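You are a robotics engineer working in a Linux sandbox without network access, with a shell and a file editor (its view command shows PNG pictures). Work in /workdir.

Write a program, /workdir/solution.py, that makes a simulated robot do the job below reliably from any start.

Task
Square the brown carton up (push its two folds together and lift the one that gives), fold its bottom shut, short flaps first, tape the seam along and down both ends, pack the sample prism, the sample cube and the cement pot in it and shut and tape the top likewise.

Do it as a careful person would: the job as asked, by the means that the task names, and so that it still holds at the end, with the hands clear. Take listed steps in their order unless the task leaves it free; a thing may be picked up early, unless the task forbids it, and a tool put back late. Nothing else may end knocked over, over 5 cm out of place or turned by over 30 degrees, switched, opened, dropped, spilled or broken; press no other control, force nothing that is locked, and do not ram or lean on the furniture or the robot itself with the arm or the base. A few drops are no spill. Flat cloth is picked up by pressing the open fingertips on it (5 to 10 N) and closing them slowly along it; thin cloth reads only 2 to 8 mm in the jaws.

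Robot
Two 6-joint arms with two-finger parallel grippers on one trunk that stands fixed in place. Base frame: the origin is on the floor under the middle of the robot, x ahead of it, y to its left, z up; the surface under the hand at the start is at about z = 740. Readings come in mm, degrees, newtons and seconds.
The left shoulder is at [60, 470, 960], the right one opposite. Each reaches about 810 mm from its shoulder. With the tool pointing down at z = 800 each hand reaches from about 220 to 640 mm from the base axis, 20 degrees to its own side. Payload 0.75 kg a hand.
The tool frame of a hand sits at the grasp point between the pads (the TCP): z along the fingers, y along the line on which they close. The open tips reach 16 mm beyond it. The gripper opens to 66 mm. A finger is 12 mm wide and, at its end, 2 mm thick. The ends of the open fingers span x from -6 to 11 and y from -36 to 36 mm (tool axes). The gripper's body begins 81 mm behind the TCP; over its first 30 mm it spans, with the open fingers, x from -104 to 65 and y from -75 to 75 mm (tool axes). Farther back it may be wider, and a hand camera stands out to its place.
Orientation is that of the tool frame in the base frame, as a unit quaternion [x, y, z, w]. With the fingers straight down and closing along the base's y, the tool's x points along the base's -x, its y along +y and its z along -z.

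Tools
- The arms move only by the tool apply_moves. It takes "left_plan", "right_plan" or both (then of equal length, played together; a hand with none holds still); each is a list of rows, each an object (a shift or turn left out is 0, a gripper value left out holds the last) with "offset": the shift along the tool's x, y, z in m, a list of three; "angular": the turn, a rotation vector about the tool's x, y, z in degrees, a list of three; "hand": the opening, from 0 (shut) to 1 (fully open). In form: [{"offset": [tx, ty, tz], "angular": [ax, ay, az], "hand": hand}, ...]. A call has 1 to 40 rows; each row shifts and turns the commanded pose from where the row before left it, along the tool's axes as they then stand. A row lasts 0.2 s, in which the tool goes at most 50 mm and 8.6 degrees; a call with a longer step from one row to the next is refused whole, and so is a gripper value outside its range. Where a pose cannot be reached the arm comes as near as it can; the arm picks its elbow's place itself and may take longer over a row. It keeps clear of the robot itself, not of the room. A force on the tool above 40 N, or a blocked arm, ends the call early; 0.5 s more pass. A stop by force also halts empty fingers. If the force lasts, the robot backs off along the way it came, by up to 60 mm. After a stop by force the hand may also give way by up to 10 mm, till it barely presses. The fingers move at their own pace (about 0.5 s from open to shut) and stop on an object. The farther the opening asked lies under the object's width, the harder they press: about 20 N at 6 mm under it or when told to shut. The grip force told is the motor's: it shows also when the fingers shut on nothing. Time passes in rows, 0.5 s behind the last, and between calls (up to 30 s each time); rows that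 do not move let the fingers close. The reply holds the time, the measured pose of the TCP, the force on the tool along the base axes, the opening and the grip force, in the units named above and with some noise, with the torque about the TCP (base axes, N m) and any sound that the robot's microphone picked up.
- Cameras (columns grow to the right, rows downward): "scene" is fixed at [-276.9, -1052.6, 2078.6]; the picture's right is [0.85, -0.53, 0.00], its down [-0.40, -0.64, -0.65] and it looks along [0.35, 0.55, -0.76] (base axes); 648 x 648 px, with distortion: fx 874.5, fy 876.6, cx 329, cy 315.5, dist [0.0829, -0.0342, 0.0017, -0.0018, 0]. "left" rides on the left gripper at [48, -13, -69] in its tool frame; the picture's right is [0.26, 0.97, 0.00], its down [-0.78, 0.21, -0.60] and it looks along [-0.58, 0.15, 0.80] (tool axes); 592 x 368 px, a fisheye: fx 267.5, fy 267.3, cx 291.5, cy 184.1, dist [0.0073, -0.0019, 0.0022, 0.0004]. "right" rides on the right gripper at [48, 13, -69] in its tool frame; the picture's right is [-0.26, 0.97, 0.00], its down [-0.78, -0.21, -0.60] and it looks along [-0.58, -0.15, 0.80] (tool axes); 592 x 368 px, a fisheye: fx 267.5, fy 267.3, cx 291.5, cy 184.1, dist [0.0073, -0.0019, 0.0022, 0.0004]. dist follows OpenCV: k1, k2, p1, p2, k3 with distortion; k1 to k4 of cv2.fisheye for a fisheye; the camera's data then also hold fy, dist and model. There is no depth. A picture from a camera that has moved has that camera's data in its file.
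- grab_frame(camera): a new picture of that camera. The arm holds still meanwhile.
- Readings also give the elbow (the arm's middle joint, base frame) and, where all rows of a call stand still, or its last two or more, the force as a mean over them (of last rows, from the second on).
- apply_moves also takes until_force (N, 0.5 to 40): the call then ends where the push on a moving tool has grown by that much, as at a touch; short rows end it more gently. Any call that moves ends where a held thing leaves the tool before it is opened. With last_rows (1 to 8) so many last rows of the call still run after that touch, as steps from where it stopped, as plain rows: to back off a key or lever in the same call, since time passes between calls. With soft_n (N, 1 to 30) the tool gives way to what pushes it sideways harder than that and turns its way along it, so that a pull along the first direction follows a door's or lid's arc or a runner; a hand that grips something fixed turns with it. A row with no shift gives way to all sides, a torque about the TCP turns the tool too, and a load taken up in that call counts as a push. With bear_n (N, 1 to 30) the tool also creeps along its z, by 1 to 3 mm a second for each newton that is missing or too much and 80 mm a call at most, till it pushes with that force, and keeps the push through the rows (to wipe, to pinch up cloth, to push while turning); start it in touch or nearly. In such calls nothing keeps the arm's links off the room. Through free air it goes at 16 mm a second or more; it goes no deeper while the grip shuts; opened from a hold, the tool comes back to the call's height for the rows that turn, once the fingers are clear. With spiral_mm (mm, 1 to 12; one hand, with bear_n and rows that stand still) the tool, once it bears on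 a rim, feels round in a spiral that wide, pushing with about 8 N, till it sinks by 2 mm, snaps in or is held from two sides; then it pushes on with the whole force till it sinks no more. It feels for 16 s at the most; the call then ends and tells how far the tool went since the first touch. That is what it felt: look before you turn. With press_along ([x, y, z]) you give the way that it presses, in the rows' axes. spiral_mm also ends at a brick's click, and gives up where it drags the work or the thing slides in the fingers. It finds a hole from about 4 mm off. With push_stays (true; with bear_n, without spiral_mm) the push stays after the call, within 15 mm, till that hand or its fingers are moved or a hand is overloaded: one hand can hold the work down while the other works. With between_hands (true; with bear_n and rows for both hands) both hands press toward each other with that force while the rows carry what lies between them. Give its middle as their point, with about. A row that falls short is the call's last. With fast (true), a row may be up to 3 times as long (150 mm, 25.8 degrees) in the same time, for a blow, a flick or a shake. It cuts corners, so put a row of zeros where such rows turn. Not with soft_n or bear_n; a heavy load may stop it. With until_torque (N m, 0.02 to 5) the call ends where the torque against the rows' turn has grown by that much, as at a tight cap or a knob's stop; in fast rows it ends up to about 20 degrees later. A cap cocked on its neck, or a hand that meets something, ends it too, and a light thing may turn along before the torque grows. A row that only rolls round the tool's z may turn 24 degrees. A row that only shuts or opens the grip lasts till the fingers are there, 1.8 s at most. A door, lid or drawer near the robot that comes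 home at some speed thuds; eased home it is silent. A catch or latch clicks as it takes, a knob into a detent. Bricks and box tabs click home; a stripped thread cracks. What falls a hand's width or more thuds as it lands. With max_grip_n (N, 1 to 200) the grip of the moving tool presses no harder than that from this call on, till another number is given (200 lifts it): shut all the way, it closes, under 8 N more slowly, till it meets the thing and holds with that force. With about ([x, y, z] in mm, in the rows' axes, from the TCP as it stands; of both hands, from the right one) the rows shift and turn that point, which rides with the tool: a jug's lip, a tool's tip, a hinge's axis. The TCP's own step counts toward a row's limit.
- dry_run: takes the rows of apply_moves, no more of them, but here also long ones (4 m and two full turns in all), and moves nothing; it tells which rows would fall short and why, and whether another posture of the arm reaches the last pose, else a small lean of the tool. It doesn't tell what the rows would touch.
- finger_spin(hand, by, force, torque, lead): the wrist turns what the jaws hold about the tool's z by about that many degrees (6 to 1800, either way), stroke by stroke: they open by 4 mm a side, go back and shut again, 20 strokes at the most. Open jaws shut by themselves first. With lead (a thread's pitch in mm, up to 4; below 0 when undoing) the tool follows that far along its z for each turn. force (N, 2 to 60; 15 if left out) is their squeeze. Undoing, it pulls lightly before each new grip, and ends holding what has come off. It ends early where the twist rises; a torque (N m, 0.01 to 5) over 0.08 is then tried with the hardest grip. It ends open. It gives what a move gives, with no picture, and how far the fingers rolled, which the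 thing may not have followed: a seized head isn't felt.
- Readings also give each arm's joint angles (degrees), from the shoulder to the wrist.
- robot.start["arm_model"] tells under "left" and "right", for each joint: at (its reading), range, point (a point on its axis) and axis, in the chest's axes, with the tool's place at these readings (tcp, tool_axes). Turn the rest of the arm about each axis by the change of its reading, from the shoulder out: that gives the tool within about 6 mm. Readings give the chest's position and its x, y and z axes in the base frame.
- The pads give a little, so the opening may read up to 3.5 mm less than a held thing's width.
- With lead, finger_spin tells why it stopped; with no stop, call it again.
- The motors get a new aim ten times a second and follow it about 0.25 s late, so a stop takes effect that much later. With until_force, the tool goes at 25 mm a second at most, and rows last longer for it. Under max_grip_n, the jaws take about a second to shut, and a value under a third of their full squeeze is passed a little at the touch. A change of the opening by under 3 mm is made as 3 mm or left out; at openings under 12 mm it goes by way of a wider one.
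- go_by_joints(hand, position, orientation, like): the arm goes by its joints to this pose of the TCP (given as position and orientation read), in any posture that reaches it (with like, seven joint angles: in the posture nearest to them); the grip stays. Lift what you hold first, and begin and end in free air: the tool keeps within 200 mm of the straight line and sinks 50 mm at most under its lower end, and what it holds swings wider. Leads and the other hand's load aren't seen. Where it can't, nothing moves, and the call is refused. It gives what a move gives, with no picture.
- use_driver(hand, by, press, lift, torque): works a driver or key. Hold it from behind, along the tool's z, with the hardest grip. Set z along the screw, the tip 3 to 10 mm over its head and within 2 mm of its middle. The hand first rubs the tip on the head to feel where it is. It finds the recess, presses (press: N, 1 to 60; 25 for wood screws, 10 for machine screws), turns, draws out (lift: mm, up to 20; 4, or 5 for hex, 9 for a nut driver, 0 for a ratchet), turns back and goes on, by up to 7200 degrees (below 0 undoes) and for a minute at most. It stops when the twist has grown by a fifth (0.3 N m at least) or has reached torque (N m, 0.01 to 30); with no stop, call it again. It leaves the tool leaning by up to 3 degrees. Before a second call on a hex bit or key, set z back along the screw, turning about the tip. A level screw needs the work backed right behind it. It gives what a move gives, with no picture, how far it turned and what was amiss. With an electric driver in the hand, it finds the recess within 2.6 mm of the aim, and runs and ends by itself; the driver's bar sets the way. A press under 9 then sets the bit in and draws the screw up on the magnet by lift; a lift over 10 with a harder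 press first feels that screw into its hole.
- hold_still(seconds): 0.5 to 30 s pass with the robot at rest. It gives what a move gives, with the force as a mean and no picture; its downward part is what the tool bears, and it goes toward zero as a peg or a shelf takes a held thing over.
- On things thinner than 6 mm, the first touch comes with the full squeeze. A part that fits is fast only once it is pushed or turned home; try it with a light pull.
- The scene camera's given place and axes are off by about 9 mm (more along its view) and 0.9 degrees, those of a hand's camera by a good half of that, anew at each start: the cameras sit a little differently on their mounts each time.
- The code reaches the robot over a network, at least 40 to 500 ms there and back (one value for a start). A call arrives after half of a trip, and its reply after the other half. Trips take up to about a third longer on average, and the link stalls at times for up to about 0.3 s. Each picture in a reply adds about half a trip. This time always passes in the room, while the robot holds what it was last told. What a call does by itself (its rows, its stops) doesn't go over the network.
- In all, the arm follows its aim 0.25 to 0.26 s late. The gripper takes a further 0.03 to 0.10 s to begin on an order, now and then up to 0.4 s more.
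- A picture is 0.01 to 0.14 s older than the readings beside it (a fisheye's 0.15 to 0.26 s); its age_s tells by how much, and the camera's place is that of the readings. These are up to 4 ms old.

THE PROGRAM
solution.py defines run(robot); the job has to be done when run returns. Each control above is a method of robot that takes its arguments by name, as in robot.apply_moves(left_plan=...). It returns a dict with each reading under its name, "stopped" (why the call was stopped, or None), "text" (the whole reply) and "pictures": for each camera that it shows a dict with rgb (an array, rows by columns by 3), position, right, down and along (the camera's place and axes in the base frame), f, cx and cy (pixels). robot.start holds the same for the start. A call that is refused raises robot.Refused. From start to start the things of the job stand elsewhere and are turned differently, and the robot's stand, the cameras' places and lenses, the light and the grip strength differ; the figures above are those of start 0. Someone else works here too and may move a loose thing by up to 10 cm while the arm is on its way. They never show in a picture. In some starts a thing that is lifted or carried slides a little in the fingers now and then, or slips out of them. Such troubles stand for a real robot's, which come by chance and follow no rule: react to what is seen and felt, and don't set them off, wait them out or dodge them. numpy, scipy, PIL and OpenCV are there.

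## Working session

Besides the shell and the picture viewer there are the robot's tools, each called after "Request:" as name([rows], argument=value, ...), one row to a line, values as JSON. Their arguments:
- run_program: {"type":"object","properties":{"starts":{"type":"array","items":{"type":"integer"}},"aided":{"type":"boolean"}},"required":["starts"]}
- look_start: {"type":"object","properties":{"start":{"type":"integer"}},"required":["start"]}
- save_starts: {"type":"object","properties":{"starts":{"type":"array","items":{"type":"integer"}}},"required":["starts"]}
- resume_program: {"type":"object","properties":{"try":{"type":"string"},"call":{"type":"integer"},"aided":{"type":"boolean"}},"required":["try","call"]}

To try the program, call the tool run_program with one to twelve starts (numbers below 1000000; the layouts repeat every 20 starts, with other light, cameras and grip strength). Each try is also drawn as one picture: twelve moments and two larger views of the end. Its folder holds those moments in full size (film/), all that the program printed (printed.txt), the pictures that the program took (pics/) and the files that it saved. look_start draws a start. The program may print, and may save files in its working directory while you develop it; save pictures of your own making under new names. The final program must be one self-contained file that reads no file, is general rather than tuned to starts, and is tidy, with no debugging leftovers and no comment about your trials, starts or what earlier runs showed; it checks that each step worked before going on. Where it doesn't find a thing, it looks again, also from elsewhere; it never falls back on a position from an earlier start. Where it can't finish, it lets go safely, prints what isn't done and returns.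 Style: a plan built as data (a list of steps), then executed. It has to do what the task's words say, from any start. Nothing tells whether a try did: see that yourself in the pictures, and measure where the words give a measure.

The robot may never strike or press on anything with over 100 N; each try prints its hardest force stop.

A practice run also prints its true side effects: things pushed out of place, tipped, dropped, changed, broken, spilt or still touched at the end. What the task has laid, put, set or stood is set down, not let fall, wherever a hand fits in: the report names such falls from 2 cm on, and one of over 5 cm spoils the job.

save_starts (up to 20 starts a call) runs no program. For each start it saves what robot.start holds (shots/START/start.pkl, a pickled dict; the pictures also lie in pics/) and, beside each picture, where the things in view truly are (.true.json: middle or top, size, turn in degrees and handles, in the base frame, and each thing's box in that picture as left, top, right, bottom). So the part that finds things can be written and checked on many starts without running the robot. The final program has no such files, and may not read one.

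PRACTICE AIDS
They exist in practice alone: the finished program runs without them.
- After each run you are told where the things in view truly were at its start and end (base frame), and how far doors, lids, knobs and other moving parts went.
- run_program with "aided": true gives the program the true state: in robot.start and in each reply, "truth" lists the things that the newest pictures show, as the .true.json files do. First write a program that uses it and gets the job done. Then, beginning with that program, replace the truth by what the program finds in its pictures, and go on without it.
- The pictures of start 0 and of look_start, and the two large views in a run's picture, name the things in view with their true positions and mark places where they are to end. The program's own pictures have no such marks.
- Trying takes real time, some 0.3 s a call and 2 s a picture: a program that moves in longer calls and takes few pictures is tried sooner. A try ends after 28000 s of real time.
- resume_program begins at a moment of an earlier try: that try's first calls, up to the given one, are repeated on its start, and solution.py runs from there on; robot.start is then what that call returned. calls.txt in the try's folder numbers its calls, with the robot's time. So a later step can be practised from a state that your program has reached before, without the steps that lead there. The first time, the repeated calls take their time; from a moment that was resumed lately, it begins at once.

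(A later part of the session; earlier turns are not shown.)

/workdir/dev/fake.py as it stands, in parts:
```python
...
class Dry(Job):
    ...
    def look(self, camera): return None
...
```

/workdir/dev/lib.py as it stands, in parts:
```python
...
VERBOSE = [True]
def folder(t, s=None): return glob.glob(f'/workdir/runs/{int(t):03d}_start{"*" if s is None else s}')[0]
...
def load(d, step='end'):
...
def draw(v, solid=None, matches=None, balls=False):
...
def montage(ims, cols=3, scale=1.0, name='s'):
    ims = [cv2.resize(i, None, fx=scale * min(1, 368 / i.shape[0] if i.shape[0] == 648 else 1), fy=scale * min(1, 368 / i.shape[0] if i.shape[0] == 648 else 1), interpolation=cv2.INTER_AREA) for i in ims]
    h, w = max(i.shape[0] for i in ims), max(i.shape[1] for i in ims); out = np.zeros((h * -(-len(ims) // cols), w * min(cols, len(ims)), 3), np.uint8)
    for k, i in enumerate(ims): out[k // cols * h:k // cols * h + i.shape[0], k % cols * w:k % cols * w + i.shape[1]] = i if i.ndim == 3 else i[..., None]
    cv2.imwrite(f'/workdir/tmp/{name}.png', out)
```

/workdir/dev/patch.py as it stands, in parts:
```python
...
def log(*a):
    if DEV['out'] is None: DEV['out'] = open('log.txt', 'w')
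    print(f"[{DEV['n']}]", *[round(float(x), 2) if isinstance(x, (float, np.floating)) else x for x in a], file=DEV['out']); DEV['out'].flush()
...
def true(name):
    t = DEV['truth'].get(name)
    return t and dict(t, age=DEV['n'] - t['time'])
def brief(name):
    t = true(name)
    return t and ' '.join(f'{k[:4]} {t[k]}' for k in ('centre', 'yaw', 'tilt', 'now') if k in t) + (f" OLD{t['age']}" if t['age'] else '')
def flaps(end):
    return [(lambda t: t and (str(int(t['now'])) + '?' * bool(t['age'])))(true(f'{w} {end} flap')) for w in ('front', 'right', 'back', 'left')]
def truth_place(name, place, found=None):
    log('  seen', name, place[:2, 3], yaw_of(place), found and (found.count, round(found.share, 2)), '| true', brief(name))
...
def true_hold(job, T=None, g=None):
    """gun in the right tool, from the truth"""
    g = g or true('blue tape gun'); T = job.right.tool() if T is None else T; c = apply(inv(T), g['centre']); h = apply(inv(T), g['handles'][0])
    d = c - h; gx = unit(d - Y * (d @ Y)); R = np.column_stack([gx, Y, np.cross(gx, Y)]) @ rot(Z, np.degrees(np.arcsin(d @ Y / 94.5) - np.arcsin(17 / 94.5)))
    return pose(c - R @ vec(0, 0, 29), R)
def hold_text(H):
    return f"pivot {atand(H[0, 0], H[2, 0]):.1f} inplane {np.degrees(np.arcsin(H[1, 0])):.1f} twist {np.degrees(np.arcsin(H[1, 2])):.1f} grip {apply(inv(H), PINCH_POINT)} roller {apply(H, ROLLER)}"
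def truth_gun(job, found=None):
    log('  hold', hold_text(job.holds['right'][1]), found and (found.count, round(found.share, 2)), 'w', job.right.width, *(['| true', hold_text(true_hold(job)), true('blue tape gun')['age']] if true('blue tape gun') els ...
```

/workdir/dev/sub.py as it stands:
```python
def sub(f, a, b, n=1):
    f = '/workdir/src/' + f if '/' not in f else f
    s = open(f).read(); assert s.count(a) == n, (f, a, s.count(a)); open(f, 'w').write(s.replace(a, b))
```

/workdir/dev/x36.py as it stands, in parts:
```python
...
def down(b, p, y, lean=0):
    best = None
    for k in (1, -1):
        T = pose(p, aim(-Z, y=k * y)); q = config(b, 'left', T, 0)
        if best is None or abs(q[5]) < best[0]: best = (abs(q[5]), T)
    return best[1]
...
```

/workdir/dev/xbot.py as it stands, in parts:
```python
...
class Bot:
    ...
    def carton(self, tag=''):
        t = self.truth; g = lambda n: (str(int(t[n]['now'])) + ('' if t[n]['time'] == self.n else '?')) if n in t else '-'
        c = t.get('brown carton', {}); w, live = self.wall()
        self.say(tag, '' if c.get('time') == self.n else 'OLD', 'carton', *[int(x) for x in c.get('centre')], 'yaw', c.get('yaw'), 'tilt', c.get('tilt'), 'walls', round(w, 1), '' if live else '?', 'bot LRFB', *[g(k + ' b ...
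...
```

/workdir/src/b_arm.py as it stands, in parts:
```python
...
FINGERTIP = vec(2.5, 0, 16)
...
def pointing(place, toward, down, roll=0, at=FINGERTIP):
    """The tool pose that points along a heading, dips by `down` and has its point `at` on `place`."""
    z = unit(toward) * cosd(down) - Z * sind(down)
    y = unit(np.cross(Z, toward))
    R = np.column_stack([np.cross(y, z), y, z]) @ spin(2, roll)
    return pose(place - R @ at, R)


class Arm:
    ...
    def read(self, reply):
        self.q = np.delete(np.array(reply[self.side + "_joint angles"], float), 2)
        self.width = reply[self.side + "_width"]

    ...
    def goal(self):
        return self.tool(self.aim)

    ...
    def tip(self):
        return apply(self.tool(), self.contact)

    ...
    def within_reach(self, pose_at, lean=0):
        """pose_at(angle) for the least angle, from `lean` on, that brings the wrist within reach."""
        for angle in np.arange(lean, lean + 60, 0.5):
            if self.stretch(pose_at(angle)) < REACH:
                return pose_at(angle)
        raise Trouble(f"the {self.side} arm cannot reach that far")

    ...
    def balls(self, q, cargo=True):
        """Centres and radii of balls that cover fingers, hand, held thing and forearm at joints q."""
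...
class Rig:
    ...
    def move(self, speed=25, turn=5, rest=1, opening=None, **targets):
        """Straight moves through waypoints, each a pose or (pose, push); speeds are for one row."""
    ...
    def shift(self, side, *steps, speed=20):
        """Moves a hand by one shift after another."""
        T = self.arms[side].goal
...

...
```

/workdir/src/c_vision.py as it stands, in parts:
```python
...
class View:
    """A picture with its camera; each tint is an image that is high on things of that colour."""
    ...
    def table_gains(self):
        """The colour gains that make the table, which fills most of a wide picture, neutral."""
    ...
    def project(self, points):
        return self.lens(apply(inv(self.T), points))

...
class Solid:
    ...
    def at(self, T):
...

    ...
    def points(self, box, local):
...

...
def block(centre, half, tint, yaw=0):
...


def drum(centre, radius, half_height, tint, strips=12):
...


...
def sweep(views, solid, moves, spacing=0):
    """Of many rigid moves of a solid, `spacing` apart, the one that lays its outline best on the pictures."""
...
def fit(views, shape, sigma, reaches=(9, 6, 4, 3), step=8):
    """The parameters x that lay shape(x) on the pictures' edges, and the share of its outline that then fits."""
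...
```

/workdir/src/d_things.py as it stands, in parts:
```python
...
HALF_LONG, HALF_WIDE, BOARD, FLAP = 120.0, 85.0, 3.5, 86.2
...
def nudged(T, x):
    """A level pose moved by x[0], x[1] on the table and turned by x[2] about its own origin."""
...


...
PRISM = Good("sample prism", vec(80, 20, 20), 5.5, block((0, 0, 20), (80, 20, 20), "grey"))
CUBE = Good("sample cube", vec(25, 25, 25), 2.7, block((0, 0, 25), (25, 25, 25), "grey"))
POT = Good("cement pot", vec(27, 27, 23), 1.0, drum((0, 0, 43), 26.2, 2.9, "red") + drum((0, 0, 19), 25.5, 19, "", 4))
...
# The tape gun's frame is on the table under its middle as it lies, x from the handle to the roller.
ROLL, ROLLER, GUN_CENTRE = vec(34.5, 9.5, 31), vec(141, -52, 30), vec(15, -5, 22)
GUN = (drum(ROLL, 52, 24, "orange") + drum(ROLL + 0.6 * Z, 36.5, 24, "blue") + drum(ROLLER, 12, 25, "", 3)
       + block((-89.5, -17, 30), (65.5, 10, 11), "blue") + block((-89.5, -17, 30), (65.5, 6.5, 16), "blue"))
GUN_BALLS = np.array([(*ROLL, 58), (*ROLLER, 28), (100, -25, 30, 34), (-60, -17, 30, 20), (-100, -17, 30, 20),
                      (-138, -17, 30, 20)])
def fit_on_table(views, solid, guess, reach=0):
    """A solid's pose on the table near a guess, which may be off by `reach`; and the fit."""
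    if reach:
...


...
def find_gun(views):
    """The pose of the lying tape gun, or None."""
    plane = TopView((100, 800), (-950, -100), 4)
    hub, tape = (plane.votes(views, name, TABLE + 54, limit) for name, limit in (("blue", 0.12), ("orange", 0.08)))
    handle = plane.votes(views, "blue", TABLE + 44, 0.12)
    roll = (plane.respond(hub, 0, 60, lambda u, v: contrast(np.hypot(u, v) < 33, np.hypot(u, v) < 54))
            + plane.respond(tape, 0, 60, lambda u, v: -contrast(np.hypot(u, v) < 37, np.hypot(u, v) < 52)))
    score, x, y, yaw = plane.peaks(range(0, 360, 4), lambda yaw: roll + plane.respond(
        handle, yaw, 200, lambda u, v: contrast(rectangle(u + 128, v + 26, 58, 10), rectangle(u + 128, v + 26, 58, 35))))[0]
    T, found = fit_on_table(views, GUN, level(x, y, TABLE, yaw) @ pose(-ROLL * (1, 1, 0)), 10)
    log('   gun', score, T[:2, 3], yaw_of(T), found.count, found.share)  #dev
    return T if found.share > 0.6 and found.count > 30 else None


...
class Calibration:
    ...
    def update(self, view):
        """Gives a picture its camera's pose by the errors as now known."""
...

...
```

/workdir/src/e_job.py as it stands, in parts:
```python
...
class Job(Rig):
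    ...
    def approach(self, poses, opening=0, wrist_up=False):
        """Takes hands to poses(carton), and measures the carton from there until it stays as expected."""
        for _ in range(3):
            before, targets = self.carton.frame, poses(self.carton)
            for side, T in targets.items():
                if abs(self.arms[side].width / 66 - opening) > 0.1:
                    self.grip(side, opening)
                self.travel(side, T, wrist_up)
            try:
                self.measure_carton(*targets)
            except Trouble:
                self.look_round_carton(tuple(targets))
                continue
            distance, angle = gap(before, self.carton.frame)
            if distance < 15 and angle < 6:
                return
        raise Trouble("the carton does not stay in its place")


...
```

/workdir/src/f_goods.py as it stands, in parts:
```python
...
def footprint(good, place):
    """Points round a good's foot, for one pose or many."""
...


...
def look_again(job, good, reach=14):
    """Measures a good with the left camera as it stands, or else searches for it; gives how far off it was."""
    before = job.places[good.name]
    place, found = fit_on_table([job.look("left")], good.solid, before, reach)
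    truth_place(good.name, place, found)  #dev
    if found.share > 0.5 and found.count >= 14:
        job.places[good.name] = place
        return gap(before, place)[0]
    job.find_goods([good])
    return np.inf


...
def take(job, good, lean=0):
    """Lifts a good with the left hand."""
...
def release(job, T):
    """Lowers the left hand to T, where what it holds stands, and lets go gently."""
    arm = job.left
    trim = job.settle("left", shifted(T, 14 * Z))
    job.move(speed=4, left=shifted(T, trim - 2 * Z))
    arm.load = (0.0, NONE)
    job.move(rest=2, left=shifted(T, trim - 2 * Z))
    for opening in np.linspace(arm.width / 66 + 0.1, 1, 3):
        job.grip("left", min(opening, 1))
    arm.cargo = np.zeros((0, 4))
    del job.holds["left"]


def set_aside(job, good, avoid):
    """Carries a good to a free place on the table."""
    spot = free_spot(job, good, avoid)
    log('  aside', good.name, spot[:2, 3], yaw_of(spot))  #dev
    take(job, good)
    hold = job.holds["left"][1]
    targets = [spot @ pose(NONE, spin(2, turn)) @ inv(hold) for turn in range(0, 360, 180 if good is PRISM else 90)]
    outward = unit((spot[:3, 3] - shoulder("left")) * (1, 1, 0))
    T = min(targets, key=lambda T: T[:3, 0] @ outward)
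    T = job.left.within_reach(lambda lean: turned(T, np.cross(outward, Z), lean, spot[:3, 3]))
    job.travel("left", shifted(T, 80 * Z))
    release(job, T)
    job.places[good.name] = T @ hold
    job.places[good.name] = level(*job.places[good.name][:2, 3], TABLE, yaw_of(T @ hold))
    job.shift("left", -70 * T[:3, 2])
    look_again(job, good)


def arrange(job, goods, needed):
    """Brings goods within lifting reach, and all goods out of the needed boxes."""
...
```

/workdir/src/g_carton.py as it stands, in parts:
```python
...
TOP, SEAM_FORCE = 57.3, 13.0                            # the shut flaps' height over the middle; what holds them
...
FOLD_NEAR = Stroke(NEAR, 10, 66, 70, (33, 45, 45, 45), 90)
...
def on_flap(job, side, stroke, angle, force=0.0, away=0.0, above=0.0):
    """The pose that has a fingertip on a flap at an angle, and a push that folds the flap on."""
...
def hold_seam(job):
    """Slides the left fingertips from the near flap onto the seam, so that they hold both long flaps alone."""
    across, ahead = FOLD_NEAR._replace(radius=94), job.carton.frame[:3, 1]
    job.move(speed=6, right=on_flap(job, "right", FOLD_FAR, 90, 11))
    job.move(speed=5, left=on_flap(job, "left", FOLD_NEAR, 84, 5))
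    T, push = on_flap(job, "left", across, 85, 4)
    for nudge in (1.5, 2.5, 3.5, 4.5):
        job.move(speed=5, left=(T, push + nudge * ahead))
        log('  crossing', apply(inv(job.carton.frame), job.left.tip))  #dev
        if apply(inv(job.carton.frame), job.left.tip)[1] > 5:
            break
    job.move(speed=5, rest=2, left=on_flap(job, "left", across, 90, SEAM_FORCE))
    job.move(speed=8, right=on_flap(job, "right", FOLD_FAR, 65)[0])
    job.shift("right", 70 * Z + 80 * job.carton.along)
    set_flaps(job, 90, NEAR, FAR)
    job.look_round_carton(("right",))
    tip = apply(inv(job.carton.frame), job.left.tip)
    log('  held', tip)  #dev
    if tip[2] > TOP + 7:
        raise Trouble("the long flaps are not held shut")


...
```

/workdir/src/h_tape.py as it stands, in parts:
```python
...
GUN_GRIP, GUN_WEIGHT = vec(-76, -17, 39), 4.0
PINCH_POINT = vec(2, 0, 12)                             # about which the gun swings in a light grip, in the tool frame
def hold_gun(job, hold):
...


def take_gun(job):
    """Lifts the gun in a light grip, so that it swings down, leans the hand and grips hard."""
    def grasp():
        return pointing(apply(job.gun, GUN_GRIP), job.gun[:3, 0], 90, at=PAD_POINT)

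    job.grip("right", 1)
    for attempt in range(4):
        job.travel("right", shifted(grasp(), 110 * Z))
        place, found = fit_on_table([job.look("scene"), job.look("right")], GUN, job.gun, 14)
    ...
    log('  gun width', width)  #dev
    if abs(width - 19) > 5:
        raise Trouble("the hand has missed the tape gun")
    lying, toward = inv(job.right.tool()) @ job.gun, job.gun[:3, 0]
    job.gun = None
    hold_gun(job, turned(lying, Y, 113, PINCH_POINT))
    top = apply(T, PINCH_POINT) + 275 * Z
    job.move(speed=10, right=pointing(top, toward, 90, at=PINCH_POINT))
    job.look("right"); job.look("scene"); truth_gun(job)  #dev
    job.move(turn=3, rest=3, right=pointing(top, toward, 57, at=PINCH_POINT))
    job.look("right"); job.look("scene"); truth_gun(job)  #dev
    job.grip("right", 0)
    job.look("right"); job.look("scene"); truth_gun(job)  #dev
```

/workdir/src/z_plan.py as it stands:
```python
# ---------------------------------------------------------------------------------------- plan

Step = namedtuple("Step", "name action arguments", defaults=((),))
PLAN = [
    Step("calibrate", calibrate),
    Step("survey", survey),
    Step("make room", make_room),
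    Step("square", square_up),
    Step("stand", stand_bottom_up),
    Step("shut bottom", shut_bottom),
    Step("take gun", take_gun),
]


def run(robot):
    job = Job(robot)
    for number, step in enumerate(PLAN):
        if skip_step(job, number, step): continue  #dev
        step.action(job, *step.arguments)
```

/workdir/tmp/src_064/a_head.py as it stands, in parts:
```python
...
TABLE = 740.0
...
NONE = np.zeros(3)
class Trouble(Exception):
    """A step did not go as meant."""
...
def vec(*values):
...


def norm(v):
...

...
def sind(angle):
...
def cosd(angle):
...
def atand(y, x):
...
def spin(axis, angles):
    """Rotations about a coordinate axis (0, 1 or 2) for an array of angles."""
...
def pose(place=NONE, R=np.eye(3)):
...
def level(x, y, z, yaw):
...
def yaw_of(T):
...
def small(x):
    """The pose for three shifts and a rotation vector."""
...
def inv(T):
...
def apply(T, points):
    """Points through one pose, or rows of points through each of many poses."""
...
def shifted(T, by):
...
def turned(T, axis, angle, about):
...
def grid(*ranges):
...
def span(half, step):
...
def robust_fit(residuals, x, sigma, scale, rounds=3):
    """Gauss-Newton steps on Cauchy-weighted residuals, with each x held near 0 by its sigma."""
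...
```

```bash
cd /workdir; dev/lg 69 | grep -v candidate | cut -c1-280 | tail -n 19
```

```text
[336]   fold 16 l lag 4.9 f 5.3 e [-5.14 -3.43 -0.8 ] r lag 1.5 f 5.4 e [ 1.87 -0.68 -0.87] 15 90 13 89 cent [258.0, -130.0, 881.0] yaw -87.0 tilt 90
[337]   fold 16 l lag 1.7 f 5.7 e [-1.87 -1.95 -0.84] r lag 0.4 f 5.7 e [ 0.86 -1.15 -1.28] 17 90 13 89 cent [257.0, -130.0, 881.0] yaw -87.0 tilt 90
[338]   fold 24 l lag -1.6 f 6.7 e [ 0.19 -0.37 -3.54] r lag 1.6 f 6.8 e [ 2.09 -0.91 -0.54] 28 90 19 89 cent [257.0, -130.0, 881.0] yaw -87.0 tilt 90
[339]   fold 32 l lag -1.7 f 7.3 e [-0.22 -0.39 -3.58] r lag -1.4 f 8.0 e [-0.5  -0.46 -1.87] 35 90 30 89 cent [257.0, -130.0, 881.0] yaw -87.0 tilt 90
[340]   fold 42 l lag -3.2 f 7.6 e [ 0.03 -0.5  -4.74] r lag 0.0 f 8.3 e [ 1.06 -0.47 -1.09] 46 90 40 89 cent [257.0, -130.0, 881.0] yaw -87.0 tilt 90
[341]   fold 54 l lag -4.8 f 7.8 e [-0.48 -0.33 -6.29] r lag -4.5 f 8.9 e [-0.81 -0.92 -4.92] 59 90 60 89 cent [257.0, -130.0, 881.0] yaw -87.0 tilt 90
[342]   fold 66 l lag -2.2 f 7.5 e [-3.71 -0.7  -4.09] r lag -5.0 f 8.3 e [ 0.08 -0.48 -5.51] 68 90 74 89 cent [257.0, -130.0, 881.0] yaw -87.0 tilt 90
[343]   fold 78 l lag -2.9 f 7.3 e [-4.73 -0.41 -3.95] r lag -2.3 f 7.3 e [ 2.29 -0.68 -2.84] 79 90 84 89 cent [256.0, -130.0, 881.0] yaw -87.0 tilt 90
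[344]   fold 88 l lag -4.4 f 7.0 e [-6.28 -1.15 -4.63] r lag 2.5 f 6.9 e [ 3.07 -0.82  2.35] 90 90 90 90 cent [255.0, -130.0, 881.0] yaw -87.0 tilt 90
[347]   crossing [ 3.28 11.45 62.38]
[354]   carton bottom up [ 341.45 -131.17] -87.11 shear 87.2 [90 90 90 90] (18, 'r', 156, 0.86) front wall [ 255. -131.  882.] | true cent [254.0, -130.0, 881.0] yaw -87.0 tilt 90 87.7 85 90 90 90
[354]   held [ 2.23 16.83 57.69]
[354] ===== take gun clock 550 cpu 3
[359]   seen blue tape gun [ 431.11 -585.48] 9.85 (145, 0.62) | true cent [431.0, -580.0, 769.0] yaw 10.0 tilt 0
[365]   gun width 22.0
[369]   hold pivot 22.8 inplane 0.1 twist -0.1 grip [-79.52 -15.59  24.38] roller [ 82.39 -35.9  217.51] None w 22.0 | true pivot -6.9 inplane 0.9 twist 0.0 grip [-81.79 -20.96  21.32] roller [-33.52 -27.68 232.56] 0
[373]   hold pivot 22.8 inplane 0.1 twist -0.1 grip [-79.52 -15.59  24.38] roller [ 82.39 -35.9  217.51] None w 22.0 | true pivot 23.1 inplane 0.6 twist 0.0 grip [-85.04 -21.09  21.99] roller [ 83.57 -28.51 223.3 ] 0
[377]   hold pivot 22.8 inplane 0.1 twist -0.1 grip [-79.52 -15.59  24.38] roller [ 82.39 -35.9  217.51] None w 21.8 | true pivot 23.2 inplane -0.1 twist 0.0 grip [-84.21 -21.69  21.49] roller [ 82.8  -30.61 222.34] 0
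[377] end clock 587 cpu 4
```

```bash
cd /workdir; cat > tmp/v.py <<'E'
exec(open('/workdir/dev/lib.py').read()); VERBOSE[0]=False
job,views=load(folder(69)); vs=[v for v in views if v.step=='take gun']; print([(v.n,v.camera) for v in vs])
G=level(431.11,-585.48,740,9.85); H=job.holds['right'][1]
a=draw(vs[1],GUN.at(G)); b=draw(vs[-2],GUN.at(vs[-2].tools['right']@H)); c=draw(vs[-1],GUN.at(vs[-1].tools['right']@H))
uv=vs[-1].project(apply(vs[-1].tools['right']@H,ROLL)).astype(int); c=cv2.resize(c[uv[1]-100:uv[1]+84,uv[0]-130:uv[0]+166],None,fx=2,fy=2,interpolation=cv2.INTER_CUBIC)
# top view of the lying gun
job2,v2=load(folder(65,11)); v=[v for v in v2 if v.step=='survey' and v.camera=='right'][1]
g=grid(np.arange(110,-110,-.6),np.arange(-170,185,.6),(5,)); uv=v.project(apply(job2.gun,g[:,[1,0,2]])).reshape(367,-1,2).astype(np.float32)
d=cv2.remap(v.rgb[:,:,::-1].copy(),uv[...,0],uv[...,1],cv2.INTER_CUBIC)
for x in range(-150,180,50):
    for y in range(-100,101,50): cv2.circle(d,(int((x+170)/.6),int((110-y)/.6)),2,(0,255,255),-1)
montage([a,b,c,d],2)
E
python3 tmp/v.py
```

```text
[(357, 'scene'), (359, 'right'), (368, 'right'), (369, 'scene'), (372, 'right'), (373, 'scene'), (376, 'right'), (377, 'scene')]
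```

View /workdir/tmp/s.png

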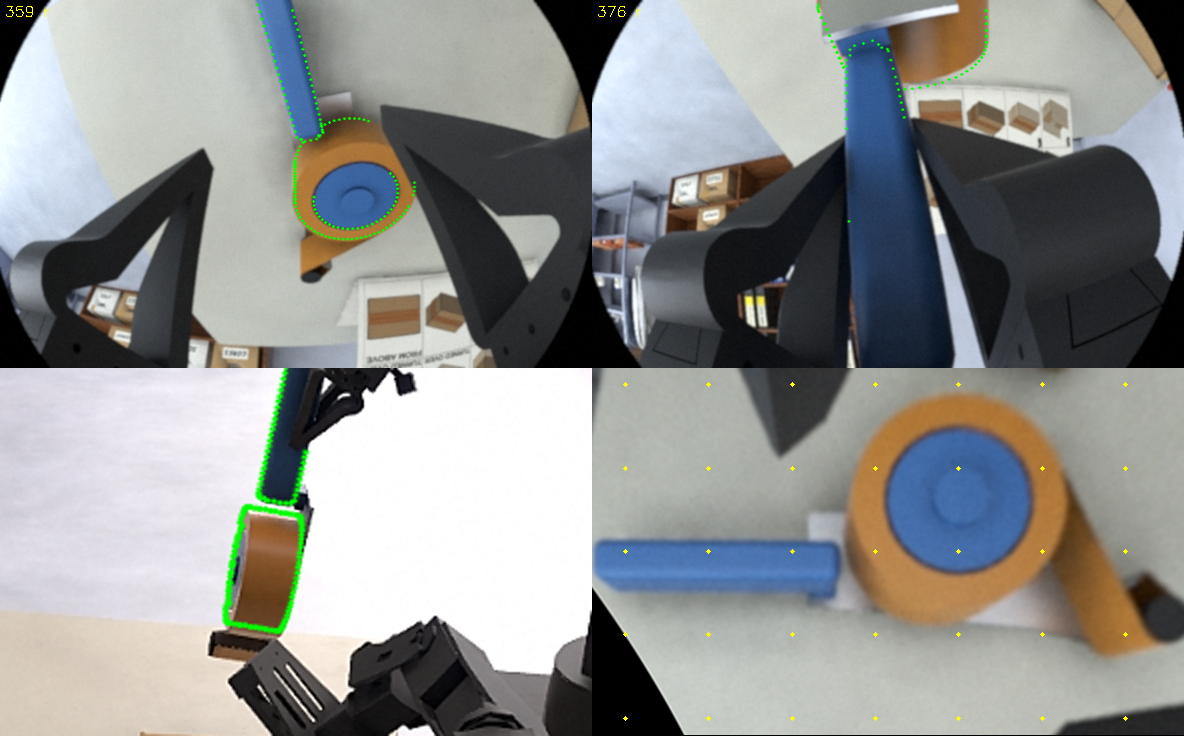

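```bash
cd /workdir; cat > tmp/gunfit.py <<'E'
exec(open('/workdir/dev/lib.py').read()); VERBOSE[0]=False
sets=[]
for t,s in [(64,s) for s in (1,2,5,7,12,15,19)]:
    d=folder(t,s); D=pickle.load(open(d+'/dev.pkl','rb')); files=sorted(glob.glob(d+'/pics/*.png'),key=lambda f:int(os.path.basename(f).split('_')[0])); files=files[len(files)-len(D['views']):]; vs=[]
    for e,f in zip(D['views'],files):
        if e['step']=='survey' and e['camera']=='right':
            v=View.__new__(View); vars(v).update(e); v.tints={}; v.rgb=cv2.imread(f)[:,:,::-1].copy(); v.gains=v.table_gains() if not hasattr(v,'gains') else v.gains; vs.append(v)
    sets.append([vs,find_gun(vs),'lie'])
for s in (0,11):
    job,views=load(folder(65,s)); sets.append([[v for v in views if v.step=='survey' and v.camera=='right'],job.gun,'lie'])
job,views=load(folder(69)); vs=[v for v in views if v.step=='take gun']; sets[-1][0].append(vs[1]); H=job.holds['right'][1]
for k,piv in((2,-30),(6,0)):
    vs[k].hiding=np.zeros((0,4)); sets.append([[vs[k],vs[k+1]],vs[k].tools['right']@turned(H,Y,piv,PINCH_POINT),'held'])
names='rx ry rr rz0 rz1 hr hz x0 x1 hy hw hz0 hz1 rc bx0 bx1 bw px py0 py1 pz0 pz1'.split()
P0=vec(34.5,9.5,52,7,55,36,55.6,-155,-24,-17,11,14,46,6,-40,-24,10,-40,-36,23,1,4)
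def shape(P):
    p=dict(zip(names,P)); g=type('o',(),p)
    S=drum((g.rx,g.ry,(g.rz0+g.rz1)/2),g.rr,(g.rz1-g.rz0)/2,'orange')+drum((g.rx,g.ry,g.hz-10),g.hr,10,'blue')
    for a in (0,45,90):
        S=S+block(((g.x0+g.x1)/2,g.hy,(g.hz0+g.hz1)/2),((g.x1-g.x0)/2,g.hw-g.rc*(1-cosd(a)),(g.hz1-g.hz0)/2-g.rc*(1-sind(a))),'blue')
    S=S+block(((g.bx0+g.bx1)/2,g.hy,12),((g.bx1-g.bx0)/2,g.bw,8),'blue')
    S=S+block((g.px+60,(g.py0+g.py1)/2,(g.pz0+g.pz1)/2),(60,(g.py1-g.py0)/2,(g.pz1-g.pz0)/2),'')
    S=S+block((116,-3,31),(54,.3,24),'orange',-52)+drum(ROLLER,12,25,'',3)
    return S
P=P0.copy(); sig=np.full(len(P),3.0); sig[[0,1]]=.01; sig[-5:]=.01
for it in range(4):
    S=shape(P); M=[]
    for st in sets:
        vs,G,kind=st; A=G@pose(GUN_GRIP)
        f=fit(vs,lambda x:S.at(A@small(x)@pose(-GUN_GRIP)),(8,8,.7,.3,.3,8) if kind=='lie' else (5,2,4,3,8,4),(7,4,3),6); st[1]=A@small(f.x)@pose(-GUN_GRIP); M.append(f)
    print([round(f.share,2) for f in M])
    def res(x):
        S=shape(P0+x[:len(P)]); out=[]
        for k,((vs,G,kind),f) in enumerate(zip(sets,M)):
            s=S.at(nudged(G,x[len(P)+3*k:][:3]) if kind=='lie' else G)
            out+=[((v.project(s.points(m.box,m.local))-m.uv)*m.normal).sum(1) for v,m in zip(vs,f.matches)]
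        return np.concatenate(out)
    x=robust_fit(res,np.r_[P-P0,np.zeros(3*len(sets))],np.r_[sig,np.full(3*len(sets),3)],1.0); P=P0+x[:len(P)]
print(dict(zip(names,P.round(1).tolist())))
for st in sets[-2:]: print(hold_text(inv(st[0][0].tools['right'])@st[1]))
S=shape(P); ims=[draw(sets[8][0][-1],S.at(sets[8][1])),draw(sets[-1][0][0],S.at(sets[-1][1])),draw(sets[-2][0][0],S.at(sets[-2][1])),draw(sets[1][0][0],S.at(sets[1][1]))]
montage(ims,2)
E
time python3 tmp/gunfit.py
```

```text
[0.68, 0.63, 0.72, 0.73, 0.7, 0.71, 0.79, 0.73, 0.73, 0.49, 0.59]
[0.66, 0.59, 0.72, 0.75, 0.65, 0.68, 0.82, 0.71, 0.76, 0.47, 0.56]
[0.67, 0.6, 0.73, 0.75, 0.66, 0.68, 0.84, 0.72, 0.77, 0.45, 0.56]
[0.66, 0.6, 0.74, 0.76, 0.66, 0.67, 0.85, 0.72, 0.77, 0.46, 0.57]
{'rx': 34.5, 'ry': 9.5, 'rr': 51.8, 'rz0': 8.4, 'rz1': 55.8, 'hr': 36.0, 'hz': 55.6, 'x0': -152.7, 'x1': -26.1, 'hy': -17.1, 'hw': 10.5, 'hz0': 14.3, 'hz1': 46.1, 'rc': 4.8, 'bx0': -40.2, 'bx1': -25.8, 'bw': 10.1, 'px': -40.0, 'py0': -36.0, 'py1': 23.0, 'pz0': 1.0, 'pz1': 4.0}
pivot -9.2 inplane -0.3 twist -0.2 grip [-80.76 -17.22  26.79] roller [-36.54 -35.92 230.22]
pivot 23.3 inplane -0.3 twist -1.8 grip [-83.89 -16.85  25.95] roller [ 88.25 -36.36 219.53]
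real	0m26.504s
user	0m27.575s
sys	0m0.230s
```

View /workdir/tmp/s.png

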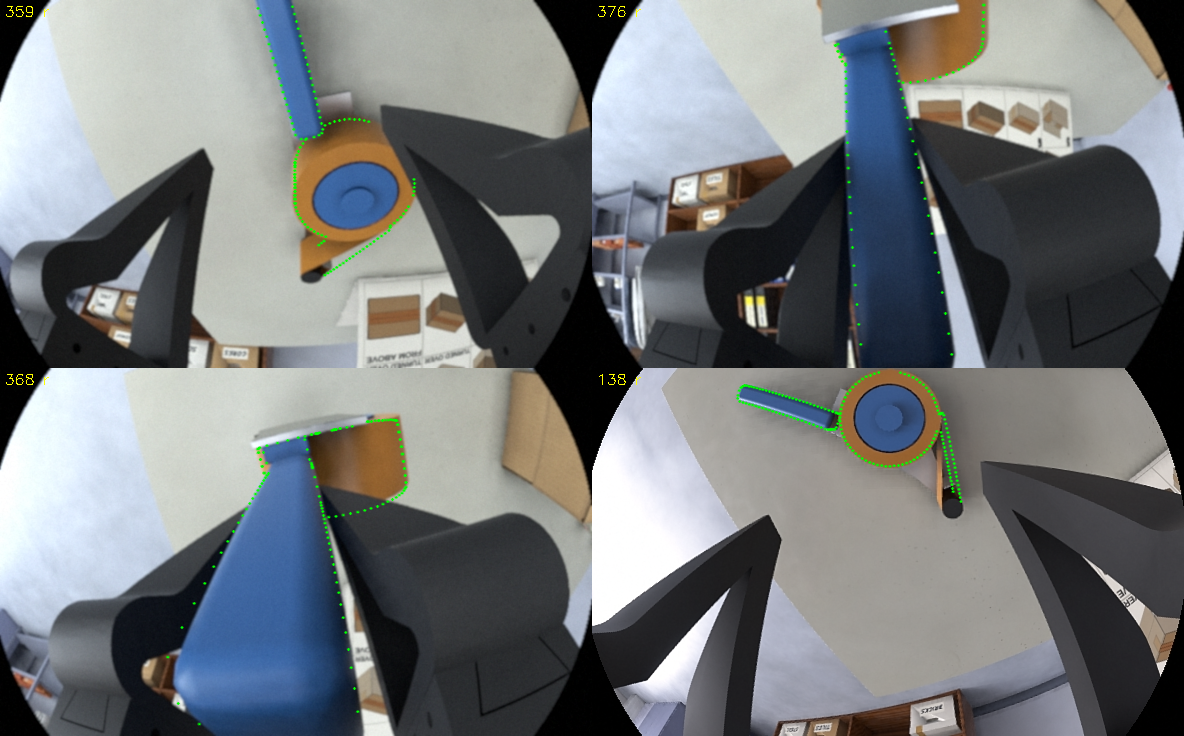

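```bash
cd /workdir; python3 - <<'E'
exec(open('/workdir/dev/sub.py').read())
f='d_things.py'
s=open('/workdir/src/'+f).read()
a=s.index('ROLL, ROLLER, GUN_CENTRE'); b=s.index('GUN_BALLS')
s=s[:a]+'''ROLL, ROLLER, GUN_CENTRE = vec(34.5, 9.5, 32), vec(141, -52, 31), vec(15, -5, 22)
HANDLE = vec(-89.5, -17, 30)
GUN = (drum(ROLL, 52, 24, "orange") + drum(ROLL + 14.5 * Z, 35.5, 10, "blue") + drum(ROLLER, 12, 25, "", 3)
       + block((106, -12.5, 32), (51, 0.3, 24), "orange", -61) + block((20, -6.5, 2.5), (60, 29.5, 1.5), "")
       + block(HANDLE, (63.5, 10.5, 11), "blue") + block(HANDLE, (63.5, 9, 14.5), "blue")
       + block(HANDLE, (63.5, 5.5, 16), "blue") + block((-33, -17, 12), (7, 10, 8), "blue"))
'''+s[b:]
open('/workdir/src/'+f,'w').write(s)
sub(f,'found.share > 0.6 and found.count > 30','found.share > 0.5 and found.count > 30')
f='g_carton.py'
sub(f,'''    across, ahead = FOLD_NEAR._replace(radius=94), job.carton.frame[:3, 1]
''','''    across, ahead, nudge = FOLD_NEAR._replace(radius=92.5), job.carton.frame[:3, 1], 0.7
''')
sub(f,'''    T, push = on_flap(job, "left", across, 85, 4)
    for nudge in (1.5, 2.5, 3.5, 4.5):
        job.move(speed=5, left=(T, push + nudge * ahead))
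        log('  crossing', apply(inv(job.carton.frame), job.left.tip))  #dev
        if apply(inv(job.carton.frame), job.left.tip)[1] > 5:
            break
    job.move(speed=5, rest=2, left=on_flap(job, "left", across, 90, SEAM_FORCE))
''','''    for angle, force in ((85, 4), (90, SEAM_FORCE)):
        T, push = on_flap(job, "left", across, angle, force)
        for _ in range(5):
            job.move(speed=5, left=(T, push + nudge * ahead))
            log('  crossing', nudge, apply(inv(job.carton.frame), job.left.tip))  #dev
            short = (apply(T, FINGERTIP) - job.left.tip) @ ahead
            if -5 < short < 3:
                break
            nudge += np.clip(0.15 * short, -1, 1)
''')
f='h_tape.py'
sub(f,'found.share > 0.6','found.share > 0.5')
sub(f,'''    job.look("right"); job.look("scene"); truth_gun(job)  #dev
    job.move(turn=3''','''    job.move(turn=3''')
sub(f,'''    job.look("right"); job.look("scene"); truth_gun(job)  #dev
    job.grip("right", 0)
    job.look("right"); job.look("scene"); truth_gun(job)  #dev
''','''    job.grip("right", 0)
    measure_gun(job, "scene")
''')
sub(f,'''def take_gun(job):''','''def measure_gun(job, *cameras):
    """Measures how the gun sits in the hand, with the hand's own camera and any others."""
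    views = [job.look(camera) for camera in ("right",) + cameras]
    views[0].hiding = np.zeros((0, 4))
    tool = job.right.tool()
    grip = tool @ pose(PINCH_POINT)
    guess = tool @ job.holds["right"][1]
    swings = np.array([turned(turned(np.eye(4), grip[:3, 1], swing, grip[:3, 3]), guess[:3, 2], tilt, grip[:3, 3])
                       for swing, tilt in grid(span(16 if cameras else 4, 2), span(9, 1.5))])
    guess = sweep(views, GUN.at(guess), swings, 3) @ guess
    about = pose(grip[:3, 3], guess[:3, :3])
    found = fit(views, lambda x: GUN.at(about @ small(x) @ inv(about) @ guess), (4, 1, 3, 2, 4, 4) if cameras else (1, 0.3, 0.5, 0.5, 3, 4), (7, 4, 3), 5)
    if found.share < 0.3 or found.count < 20:
        truth_gun(job, found)  #dev
        raise Trouble("the tape gun is not seen in the hand")
    hold_gun(job, inv(tool) @ about @ small(found.x) @ inv(about) @ guess)
    truth_gun(job, found)  #dev


def take_gun(job):''')
open('/workdir/src/h_tape.py','a').write('''# The roller's way: its place along the seam and above the carton's middle, the gun's pitch, and the
# push along the seam and down. On the end walls it aims deep, as the gun gives way in the fingers.
TO_START = ((-156, 70, -68, 0, 0), (-156, 40, -78, 0, 0), (-156, 15, -86, 0, 0))
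ONTO_START = ((-136, 15, -86, 0, 0), (-120, 15, -86, 5, 0), (-112, 15, -86, 9, 0), (-108, 20, -86, 10, 0))
UP_START = ((-120, 30, -82, 4, 0), (-120, 45, -76, 4, 0), (-120, 58, -70, 4, 1), (-112, 63, -65, 2, 4), (-100, 65, -62, 1, 7))
FIRST_STRETCH = ((-85, 66, -62, 0, 9), (-70, 66, -64, 0, 11))
ALONG_SEAM = ((-40, 66, -62, 0, 11), (0, 66, -60, 0, 10), (40, 66, -58, 0, 9), (75, 67, -52, 0, 7))
DOWN_END = ((100, 70, -45, 0, 4), (112, 70, -38, 0, 4), (124, 69, -35, 0, 3), (132, 67, -35, 0, 2), (139, 62, -35, 0, 1),
            (141, 54, -35, 0, 0), (137, 52, -35, -3, 0), (133, 52, -35, -5, 0), (131, 52, -35, -6, 0), (131, 44, -35, -6, 0),
            (131, 32, -35, -6, 0), (131, 18, -35, -6, 0), (131, 4, -35, -6, 0))
CUT = ((134, 4, -42, -3, 0), (134, 4, -50, -3, 0), (134, 4, -57, -3, 0), (170, 0, -50, 0, 0), (300, 12, -50, 0, 0))


def roller_at(job, along, height, pitch, forward=0, down=0, aside=0):
    """The right hand's pose and push for the roller at a place over the carton; less steep if out of reach."""
    frame = job.carton.frame

    def hand(less):
        R = frame[:3, :3] @ spin(1, 180 + pitch + less) @ spin(0, -90)
        return pose(apply(frame, (along, aside, height)) - R @ ROLLER, R) @ inv(job.holds["right"][1])

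    return job.right.within_reach(hand), forward * job.carton.along - down * Z


def roll(job, waypoints, speed=5):
    """Leads the roller through waypoints; tells whether tape was heard to run off."""
    job.heard.clear()
    for waypoint in waypoints:
        job.move(speed=speed, turn=2, rest=2, right=roller_at(job, *waypoint))
        measure_gun(job)
        truth_roller(job, waypoint)  #dev
    return "rip" in job.heard


def press_beside_seam(job):
    """Moves the left fingertips out of the gun's way, to keep the carton from sliding."""
    beside = FOLD_NEAR._replace(offset=-20, radius=24)
    T = job.left.goal
    job.move(speed=8, left=[(T, -3 * Z), shifted(T, 14 * Z - 10 * job.carton.frame[:3, 1]),
                            on_flap(job, "left", beside, 90, above=16)[0], on_flap(job, "left", beside, 90, 14)])


def tape_seam(job):
    """Lays one strip up the left wall, along the seam and down the right wall, and cuts it."""
    near = shifted(job.right.goal, (job.carton.frame[0, 3] + 20 - job.right.tip[0]) * X + 50 * Z)
    job.move(speed=20, turn=4, right=[near] + [roller_at(job, along, 100, pitch, aside=aside) for along, pitch, aside in
                                               ((250, -65, 60), (60, -55, 80), (-150, -60, 60))])
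    job.move(speed=5, left=(job.left.goal, job.left.push - 2.5 * Z))
    measure_gun(job, "scene")
    roll(job, TO_START, 8)
    if not (roll(job, ONTO_START[:2], 4) or roll(job, ONTO_START[2:3], 4) or roll(job, ONTO_START[3:], 4)):
        raise Trouble("the tape does not take on the carton's end")
    roll(job, UP_START + FIRST_STRETCH)
    press_beside_seam(job)
    roll(job, ALONG_SEAM)
    roll(job, DOWN_END, 4)
    roll(job, CUT, 6)
    if "snap" not in job.heard:
        raise Trouble("the tape has not been cut")
    job.move(speed=8, left=[(job.left.goal, -2 * Z), shifted(job.left.goal, 25 * Z), shifted(job.left.goal, 90 * Z)])


def lay_gun_down(job):
    """Stands the gun on its roller end at its first place and lets it swing flat in a light grip."""
    home, hold = job.gun_home, job.holds["right"][1]
    foot, grip = ROLLER * (1, 1, 0), apply(inv(hold), PINCH_POINT)

    def gun(pitch):
        return home @ pose(foot) @ pose(NONE, spin(1, pitch)) @ pose(-foot - 12 * sind(pitch) * X)

    def hand(pitch, dip):
        return pointing(apply(gun(pitch), grip), home[:3, 0], dip, at=PINCH_POINT)

    upright, dip = gun(72) @ inv(hold), 72 - atand(hold[0, 0], hold[2, 0])
    level_with = shifted(upright, (job.right.goal[0, 3] - upright[0, 3]) * X + 60 * Z)
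    job.move(speed=20, turn=4, right=[level_with, shifted(upright, 45 * Z)])
    job.move(speed=6, rest=2, right=upright)
    job.right.load = (GUN_WEIGHT / 2, PINCH_POINT)
    job.grip("right", 0, 12)
    job.move(speed=7, turn=3, right=[hand(72 * (1 - t), dip + (90 - dip) * min(1, 1.3 * t)) for t in np.linspace(0.15, 1, 8)])
    job.right.load, job.right.contact, job.right.cargo = (0.0, NONE), FINGERTIP, np.zeros((0, 4))
    job.move(rest=2, right=job.right.goal)
    job.grip("right", 1)
    del job.holds["right"]
    job.gun = home
    job.shift("right", 120 * Z, speed=15)


def put_gun_back(job):
    lay_gun_down(job)
    place, found = fit_on_table([job.look("scene"), job.look("right")], GUN, job.gun, 28)
    truth_place('blue tape gun', place, found)  #dev
    job.gun = place


''')
open('/workdir/src/f_goods.py','a').write('''# Where each good goes: along and across the carton, and the hand's lean along and across it.
BERTHS = {PRISM.name: (-28, 44.5, 0, 24), CUBE.name: (18, -6, 10, 0), POT.name: (-44, -4, 0, 0)}
FLOOR = TABLE + 2 * BOARD


def pack(job, good):
    """Sets a good down in the carton; the prism by the far wall, which takes a hand that leans."""
    along, across, lean, tilt = BERTHS[good.name]

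    def inside(above, part=1.0):
        base, hold = job.carton.base, job.holds["left"][1]

        def hand(angle):
            T = turned(pointing(NONE, base[:3, 0], 90 - angle), base[:3, 0], tilt, NONE)
            lowest = footprint(good, T @ hold)[:, 2].min()
            middle = apply(T @ hold, good.half[2] * Z)
            return shifted(T, (apply(base, (along, across * part, 0)) - middle) * (1, 1, 0) + (FLOOR + above - lowest) * Z)

        return job.left.within_reach(hand, lean)

    arrange(job, [good], [])
    take(job, good, lean)
    job.shift("left", (1020 - job.left.goal[2, 3]) * Z)
    job.approach(lambda _: {"left": inside(225, 0.65)}, None)
    job.move(speed=15, left=[inside(160, 0.65), inside(105), inside(40)])
    T = inside(0)
    release(job, T)
    berth = T @ job.holds["left"][1]
    job.move(speed=12, left=[shifted(T, -38 * T[:3, 2]), inside(95, 0.8), inside(215, 0.65)])
    del job.holds["left"]
    guess = level(*apply(berth, good.half[2] * Z)[:2], FLOOR, yaw_of(berth))
    place, found = fit_on_table([job.look("left")], good.solid, guess, 21)
    truth_place(good.name, place, found)  #dev
    job.packed[good.name] = inv(job.carton.base) @ place


''')
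f='f_goods.py'
sub(f,'''    arm.cargo = np.zeros((0, 4))
    del job.holds["left"]
''','''    arm.cargo = np.zeros((0, 4))
''')
sub(f,'''    job.places[good.name] = T @ hold
    job.places[good.name] = level(*job.places[good.name][:2, 3], TABLE, yaw_of(T @ hold))
''','''    del job.holds["left"]
    job.places[good.name] = level(*(T @ hold)[:2, 3], TABLE, yaw_of(T @ hold))
''')
sub('e_job.py','if abs(self.arms[side].width / 66 - opening) > 0.1:','if opening is not None and abs(self.arms[side].width / 66 - opening) > 0.1:')
sub('z_plan.py','''    Step("take gun", take_gun),
''','''    Step("take gun", take_gun),
    Step("tape bottom", tape_seam),
    Step("gun back", put_gun_back),
    Step("turn upright", turn_upright),
    Step("pack prism", pack, (PRISM,)),
    Step("pack cube", pack, (CUBE,)),
    Step("pack pot", pack, (POT,)),
    Step("shut top", shut_top),
    Step("take gun again", take_gun),
    Step("tape top", tape_seam),
    Step("gun back again", put_gun_back),
''')
E
cat >> dev/patch.py <<'E'
def truth_roller(job, w):
    G = job.right.tool() @ job.holds['right'][1]; p = apply(inv(job.carton.frame) @ G, ROLLER); H = job.holds['right'][1]
    t = true('blue tape gun'); q = t and apply(inv(job.carton.frame) @ job.right.tool() @ true_hold(job), ROLLER)
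    log('  roll', w, 'at', np.round(p), 'pitch', round(atand(G[2, 0], -G[:3, 0] @ job.carton.along)), 'true', t and np.round(q), job.heard, brief('brown carton'), *flaps('top' if job.carton.stance == 'upright' else 'bottom')[::2])
E
cat >> dev/fake_more.py <<'E'
def measure_gun(job, *c): pass
def truth_roller(job, w):
    c, r = job.right.balls(job.right.aim); c2, r2 = job.left.balls(job.left.aim); G = job.right.tool() @ job.holds['right'][1]
    log(w, 'pitch', round(atand(G[2, 0], -G[:3, 0] @ job.carton.along)), 'room', (norm(c[:, None] - c2) - r[:, None] - r2).min(), job.right.aim)
E
python3 dev/fake.py 11 -v | grep -v "fold\|squeeze\|raised" | cut -c1-170 | tail -n +7
```

```text
  held [ 4.07  5.96 58.8 ]
  gun width 19
(-156, 70, -68, 0, 0) pitch -68 room 51.56 [ 61.84  17.94  48.45 -10.53  83.93  64.7 ]
(-156, 40, -78, 0, 0) pitch -75 room 52.89 [ 64.49  28.66  34.84 -14.3   92.67  63.97]
(-156, 15, -86, 0, 0) pitch -77 room 55.03 [ 65.41  31.11  35.22 -15.62  92.22  64.48]
(-136, 15, -86, 0, 0) pitch -80 room 41.22 [ 65.31  30.73  35.44 -16.6   94.41  63.31]
(-120, 15, -86, 5, 0) pitch -82 room 30.34 [ 65.23  30.34  35.87 -17.42  95.99  62.39]
(-120, 30, -82, 4, 0) pitch -80 room 28.39 [ 64.67  29.    35.22 -16.66  96.53  61.98]
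(-120, 45, -76, 4, 0) pitch -76 room 24.9 [ 63.08  21.74  44.94 -14.33  90.51  62.91]
(-120, 58, -70, 4, 1) pitch -70 room 20.76 [ 60.36  12.11  58.74 -10.73  80.95  63.5 ]
(-112, 63, -65, 2, 4) pitch -65 room 11.04 [57.1   3.65 71.35 -7.04 72.27 62.44]
(-100, 65, -62, 1, 7) pitch -62 room 2.18 [54.17 -2.02 79.44 -3.97 67.16 60.35]
(-85, 66, -62, 0, 9) pitch -62 room -3.2 [52.64 -4.33 81.89 -3.01 66.93 58.75]
(-70, 66, -64, 0, 11) pitch -64 room -6.65 [52.47 -4.33 80.83 -3.92 69.55 58.1 ]
(-40, 66, -62, 0, 11) pitch -62 room 10.88 [ 47.34 -10.9   88.9    0.34  66.37  53.11]
(0, 66, -60, 0, 10) pitch -60 room 17.74 [ 39.33 -17.92  96.66   6.88  64.72  44.69]
(40, 66, -58, 0, 9) pitch -58 room 42.15 [ 29.02 -23.64 102.65  15.13  65.24  33.78]
(75, 67, -52, 0, 7) pitch -52 room 73.08 [ 10.9  -28.95 110.55  31.45  67.69  14.86]
(100, 70, -45, 0, 4) pitch -45 room 95.54 [ -7.7  -29.84 116.38  46.24  74.92  -3.08]
(112, 70, -38, 0, 4) pitch -38 room 106.74 [-20.7  -27.45 121.39  55.66  81.5  -15.92]
(124, 69, -35, 0, 3) pitch -35 room 118.13 [-27.   -24.97 122.88  58.42  85.5  -21.83]
(132, 67, -35, 0, 2) pitch -35 room 125.88 [-28.78 -24.17 122.66  58.26  86.7  -23.25]
(139, 62, -35, 0, 1) pitch -35 room 133.02 [-30.3  -23.32 122.97  58.11  87.36 -25.03]
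(141, 54, -35, 0, 0) pitch -35 room 135.96 [-30.73 -22.82 124.13  58.11  86.84 -26.66]
(137, 52, -35, -3, 0) pitch -35 room 132.49 [-29.87 -23.15 124.77  58.27  85.96 -26.49]
(133, 52, -35, -5, 0) pitch -35 room 128.72 [-29.   -23.54 125.08  58.41  85.28 -25.97]
(131, 52, -35, -6, 0) pitch -35 room 126.84 [-28.56 -23.73 125.23  58.47  84.94 -25.71]
(131, 44, -35, -6, 0) pitch -35 room 128.42 [-28.56 -23.38 126.52  58.61  84.08 -27.11]
(131, 32, -35, -6, 0) pitch -35 room 131.47 [-28.56 -22.76 128.4   58.86  82.78 -29.26]
(131, 18, -35, -6, 0) pitch -35 room 136.04 [-28.56 -21.88 130.5   59.21  81.25 -31.84]
(131, 4, -35, -6, 0) pitch -35 room 138.08 [-28.56 -20.84 132.5   59.65  79.7  -34.5 ]
(134, 4, -42, -3, 0) pitch -42 room 133.75 [-21.1  -25.95 129.1   53.66  75.21 -24.68]
(134, 4, -50, -3, 0) pitch -50 room 118.58 [ -9.21 -29.56 124.59  43.69  69.41 -10.99]
(134, 4, -57, -3, 0) pitch -57 room 105.33 [  3.03 -30.25 119.98  31.8   65.6    2.95]
(170, 0, -50, 0, 0) pitch -50 room 151.46 [-18.88 -27.7  124.07  45.22  75.21 -19.18]
(300, 12, -50, 0, 0) pitch -50 room 257.53 [-44.76 -14.31 110.69  44.15  93.43 -37.49]
  pinched [ -0. 124.   0.] [   0. -124.    0.]
11 TROUBLE in turn upright the left arm cannot reach [353.  35. 916.]
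11 197 calls {'make room l margin': 3.3, 'shut bottom l other': 0.8, 'shut bottom r other': 0.8, 'tape bottom r other': -6.6, 'tape bottom l other': -8.2}Traceback (most recent call last):
  File "/workdir/dev/fake.py", line 53, in dry
    try: step.action(job, *step.arguments)
         ~~~~~~~~~~~^^^^^^^^^^^^^^^^^^^^^^
  File "<string>", line 1673, in turn_upright
  File "<string>", line 1656, in turn_between_hands
  File "<string>", line 420, in move
  File "<string>", line 282, in nearest_joints
Trouble: the left arm cannot reach [353.  35. 916.]
```

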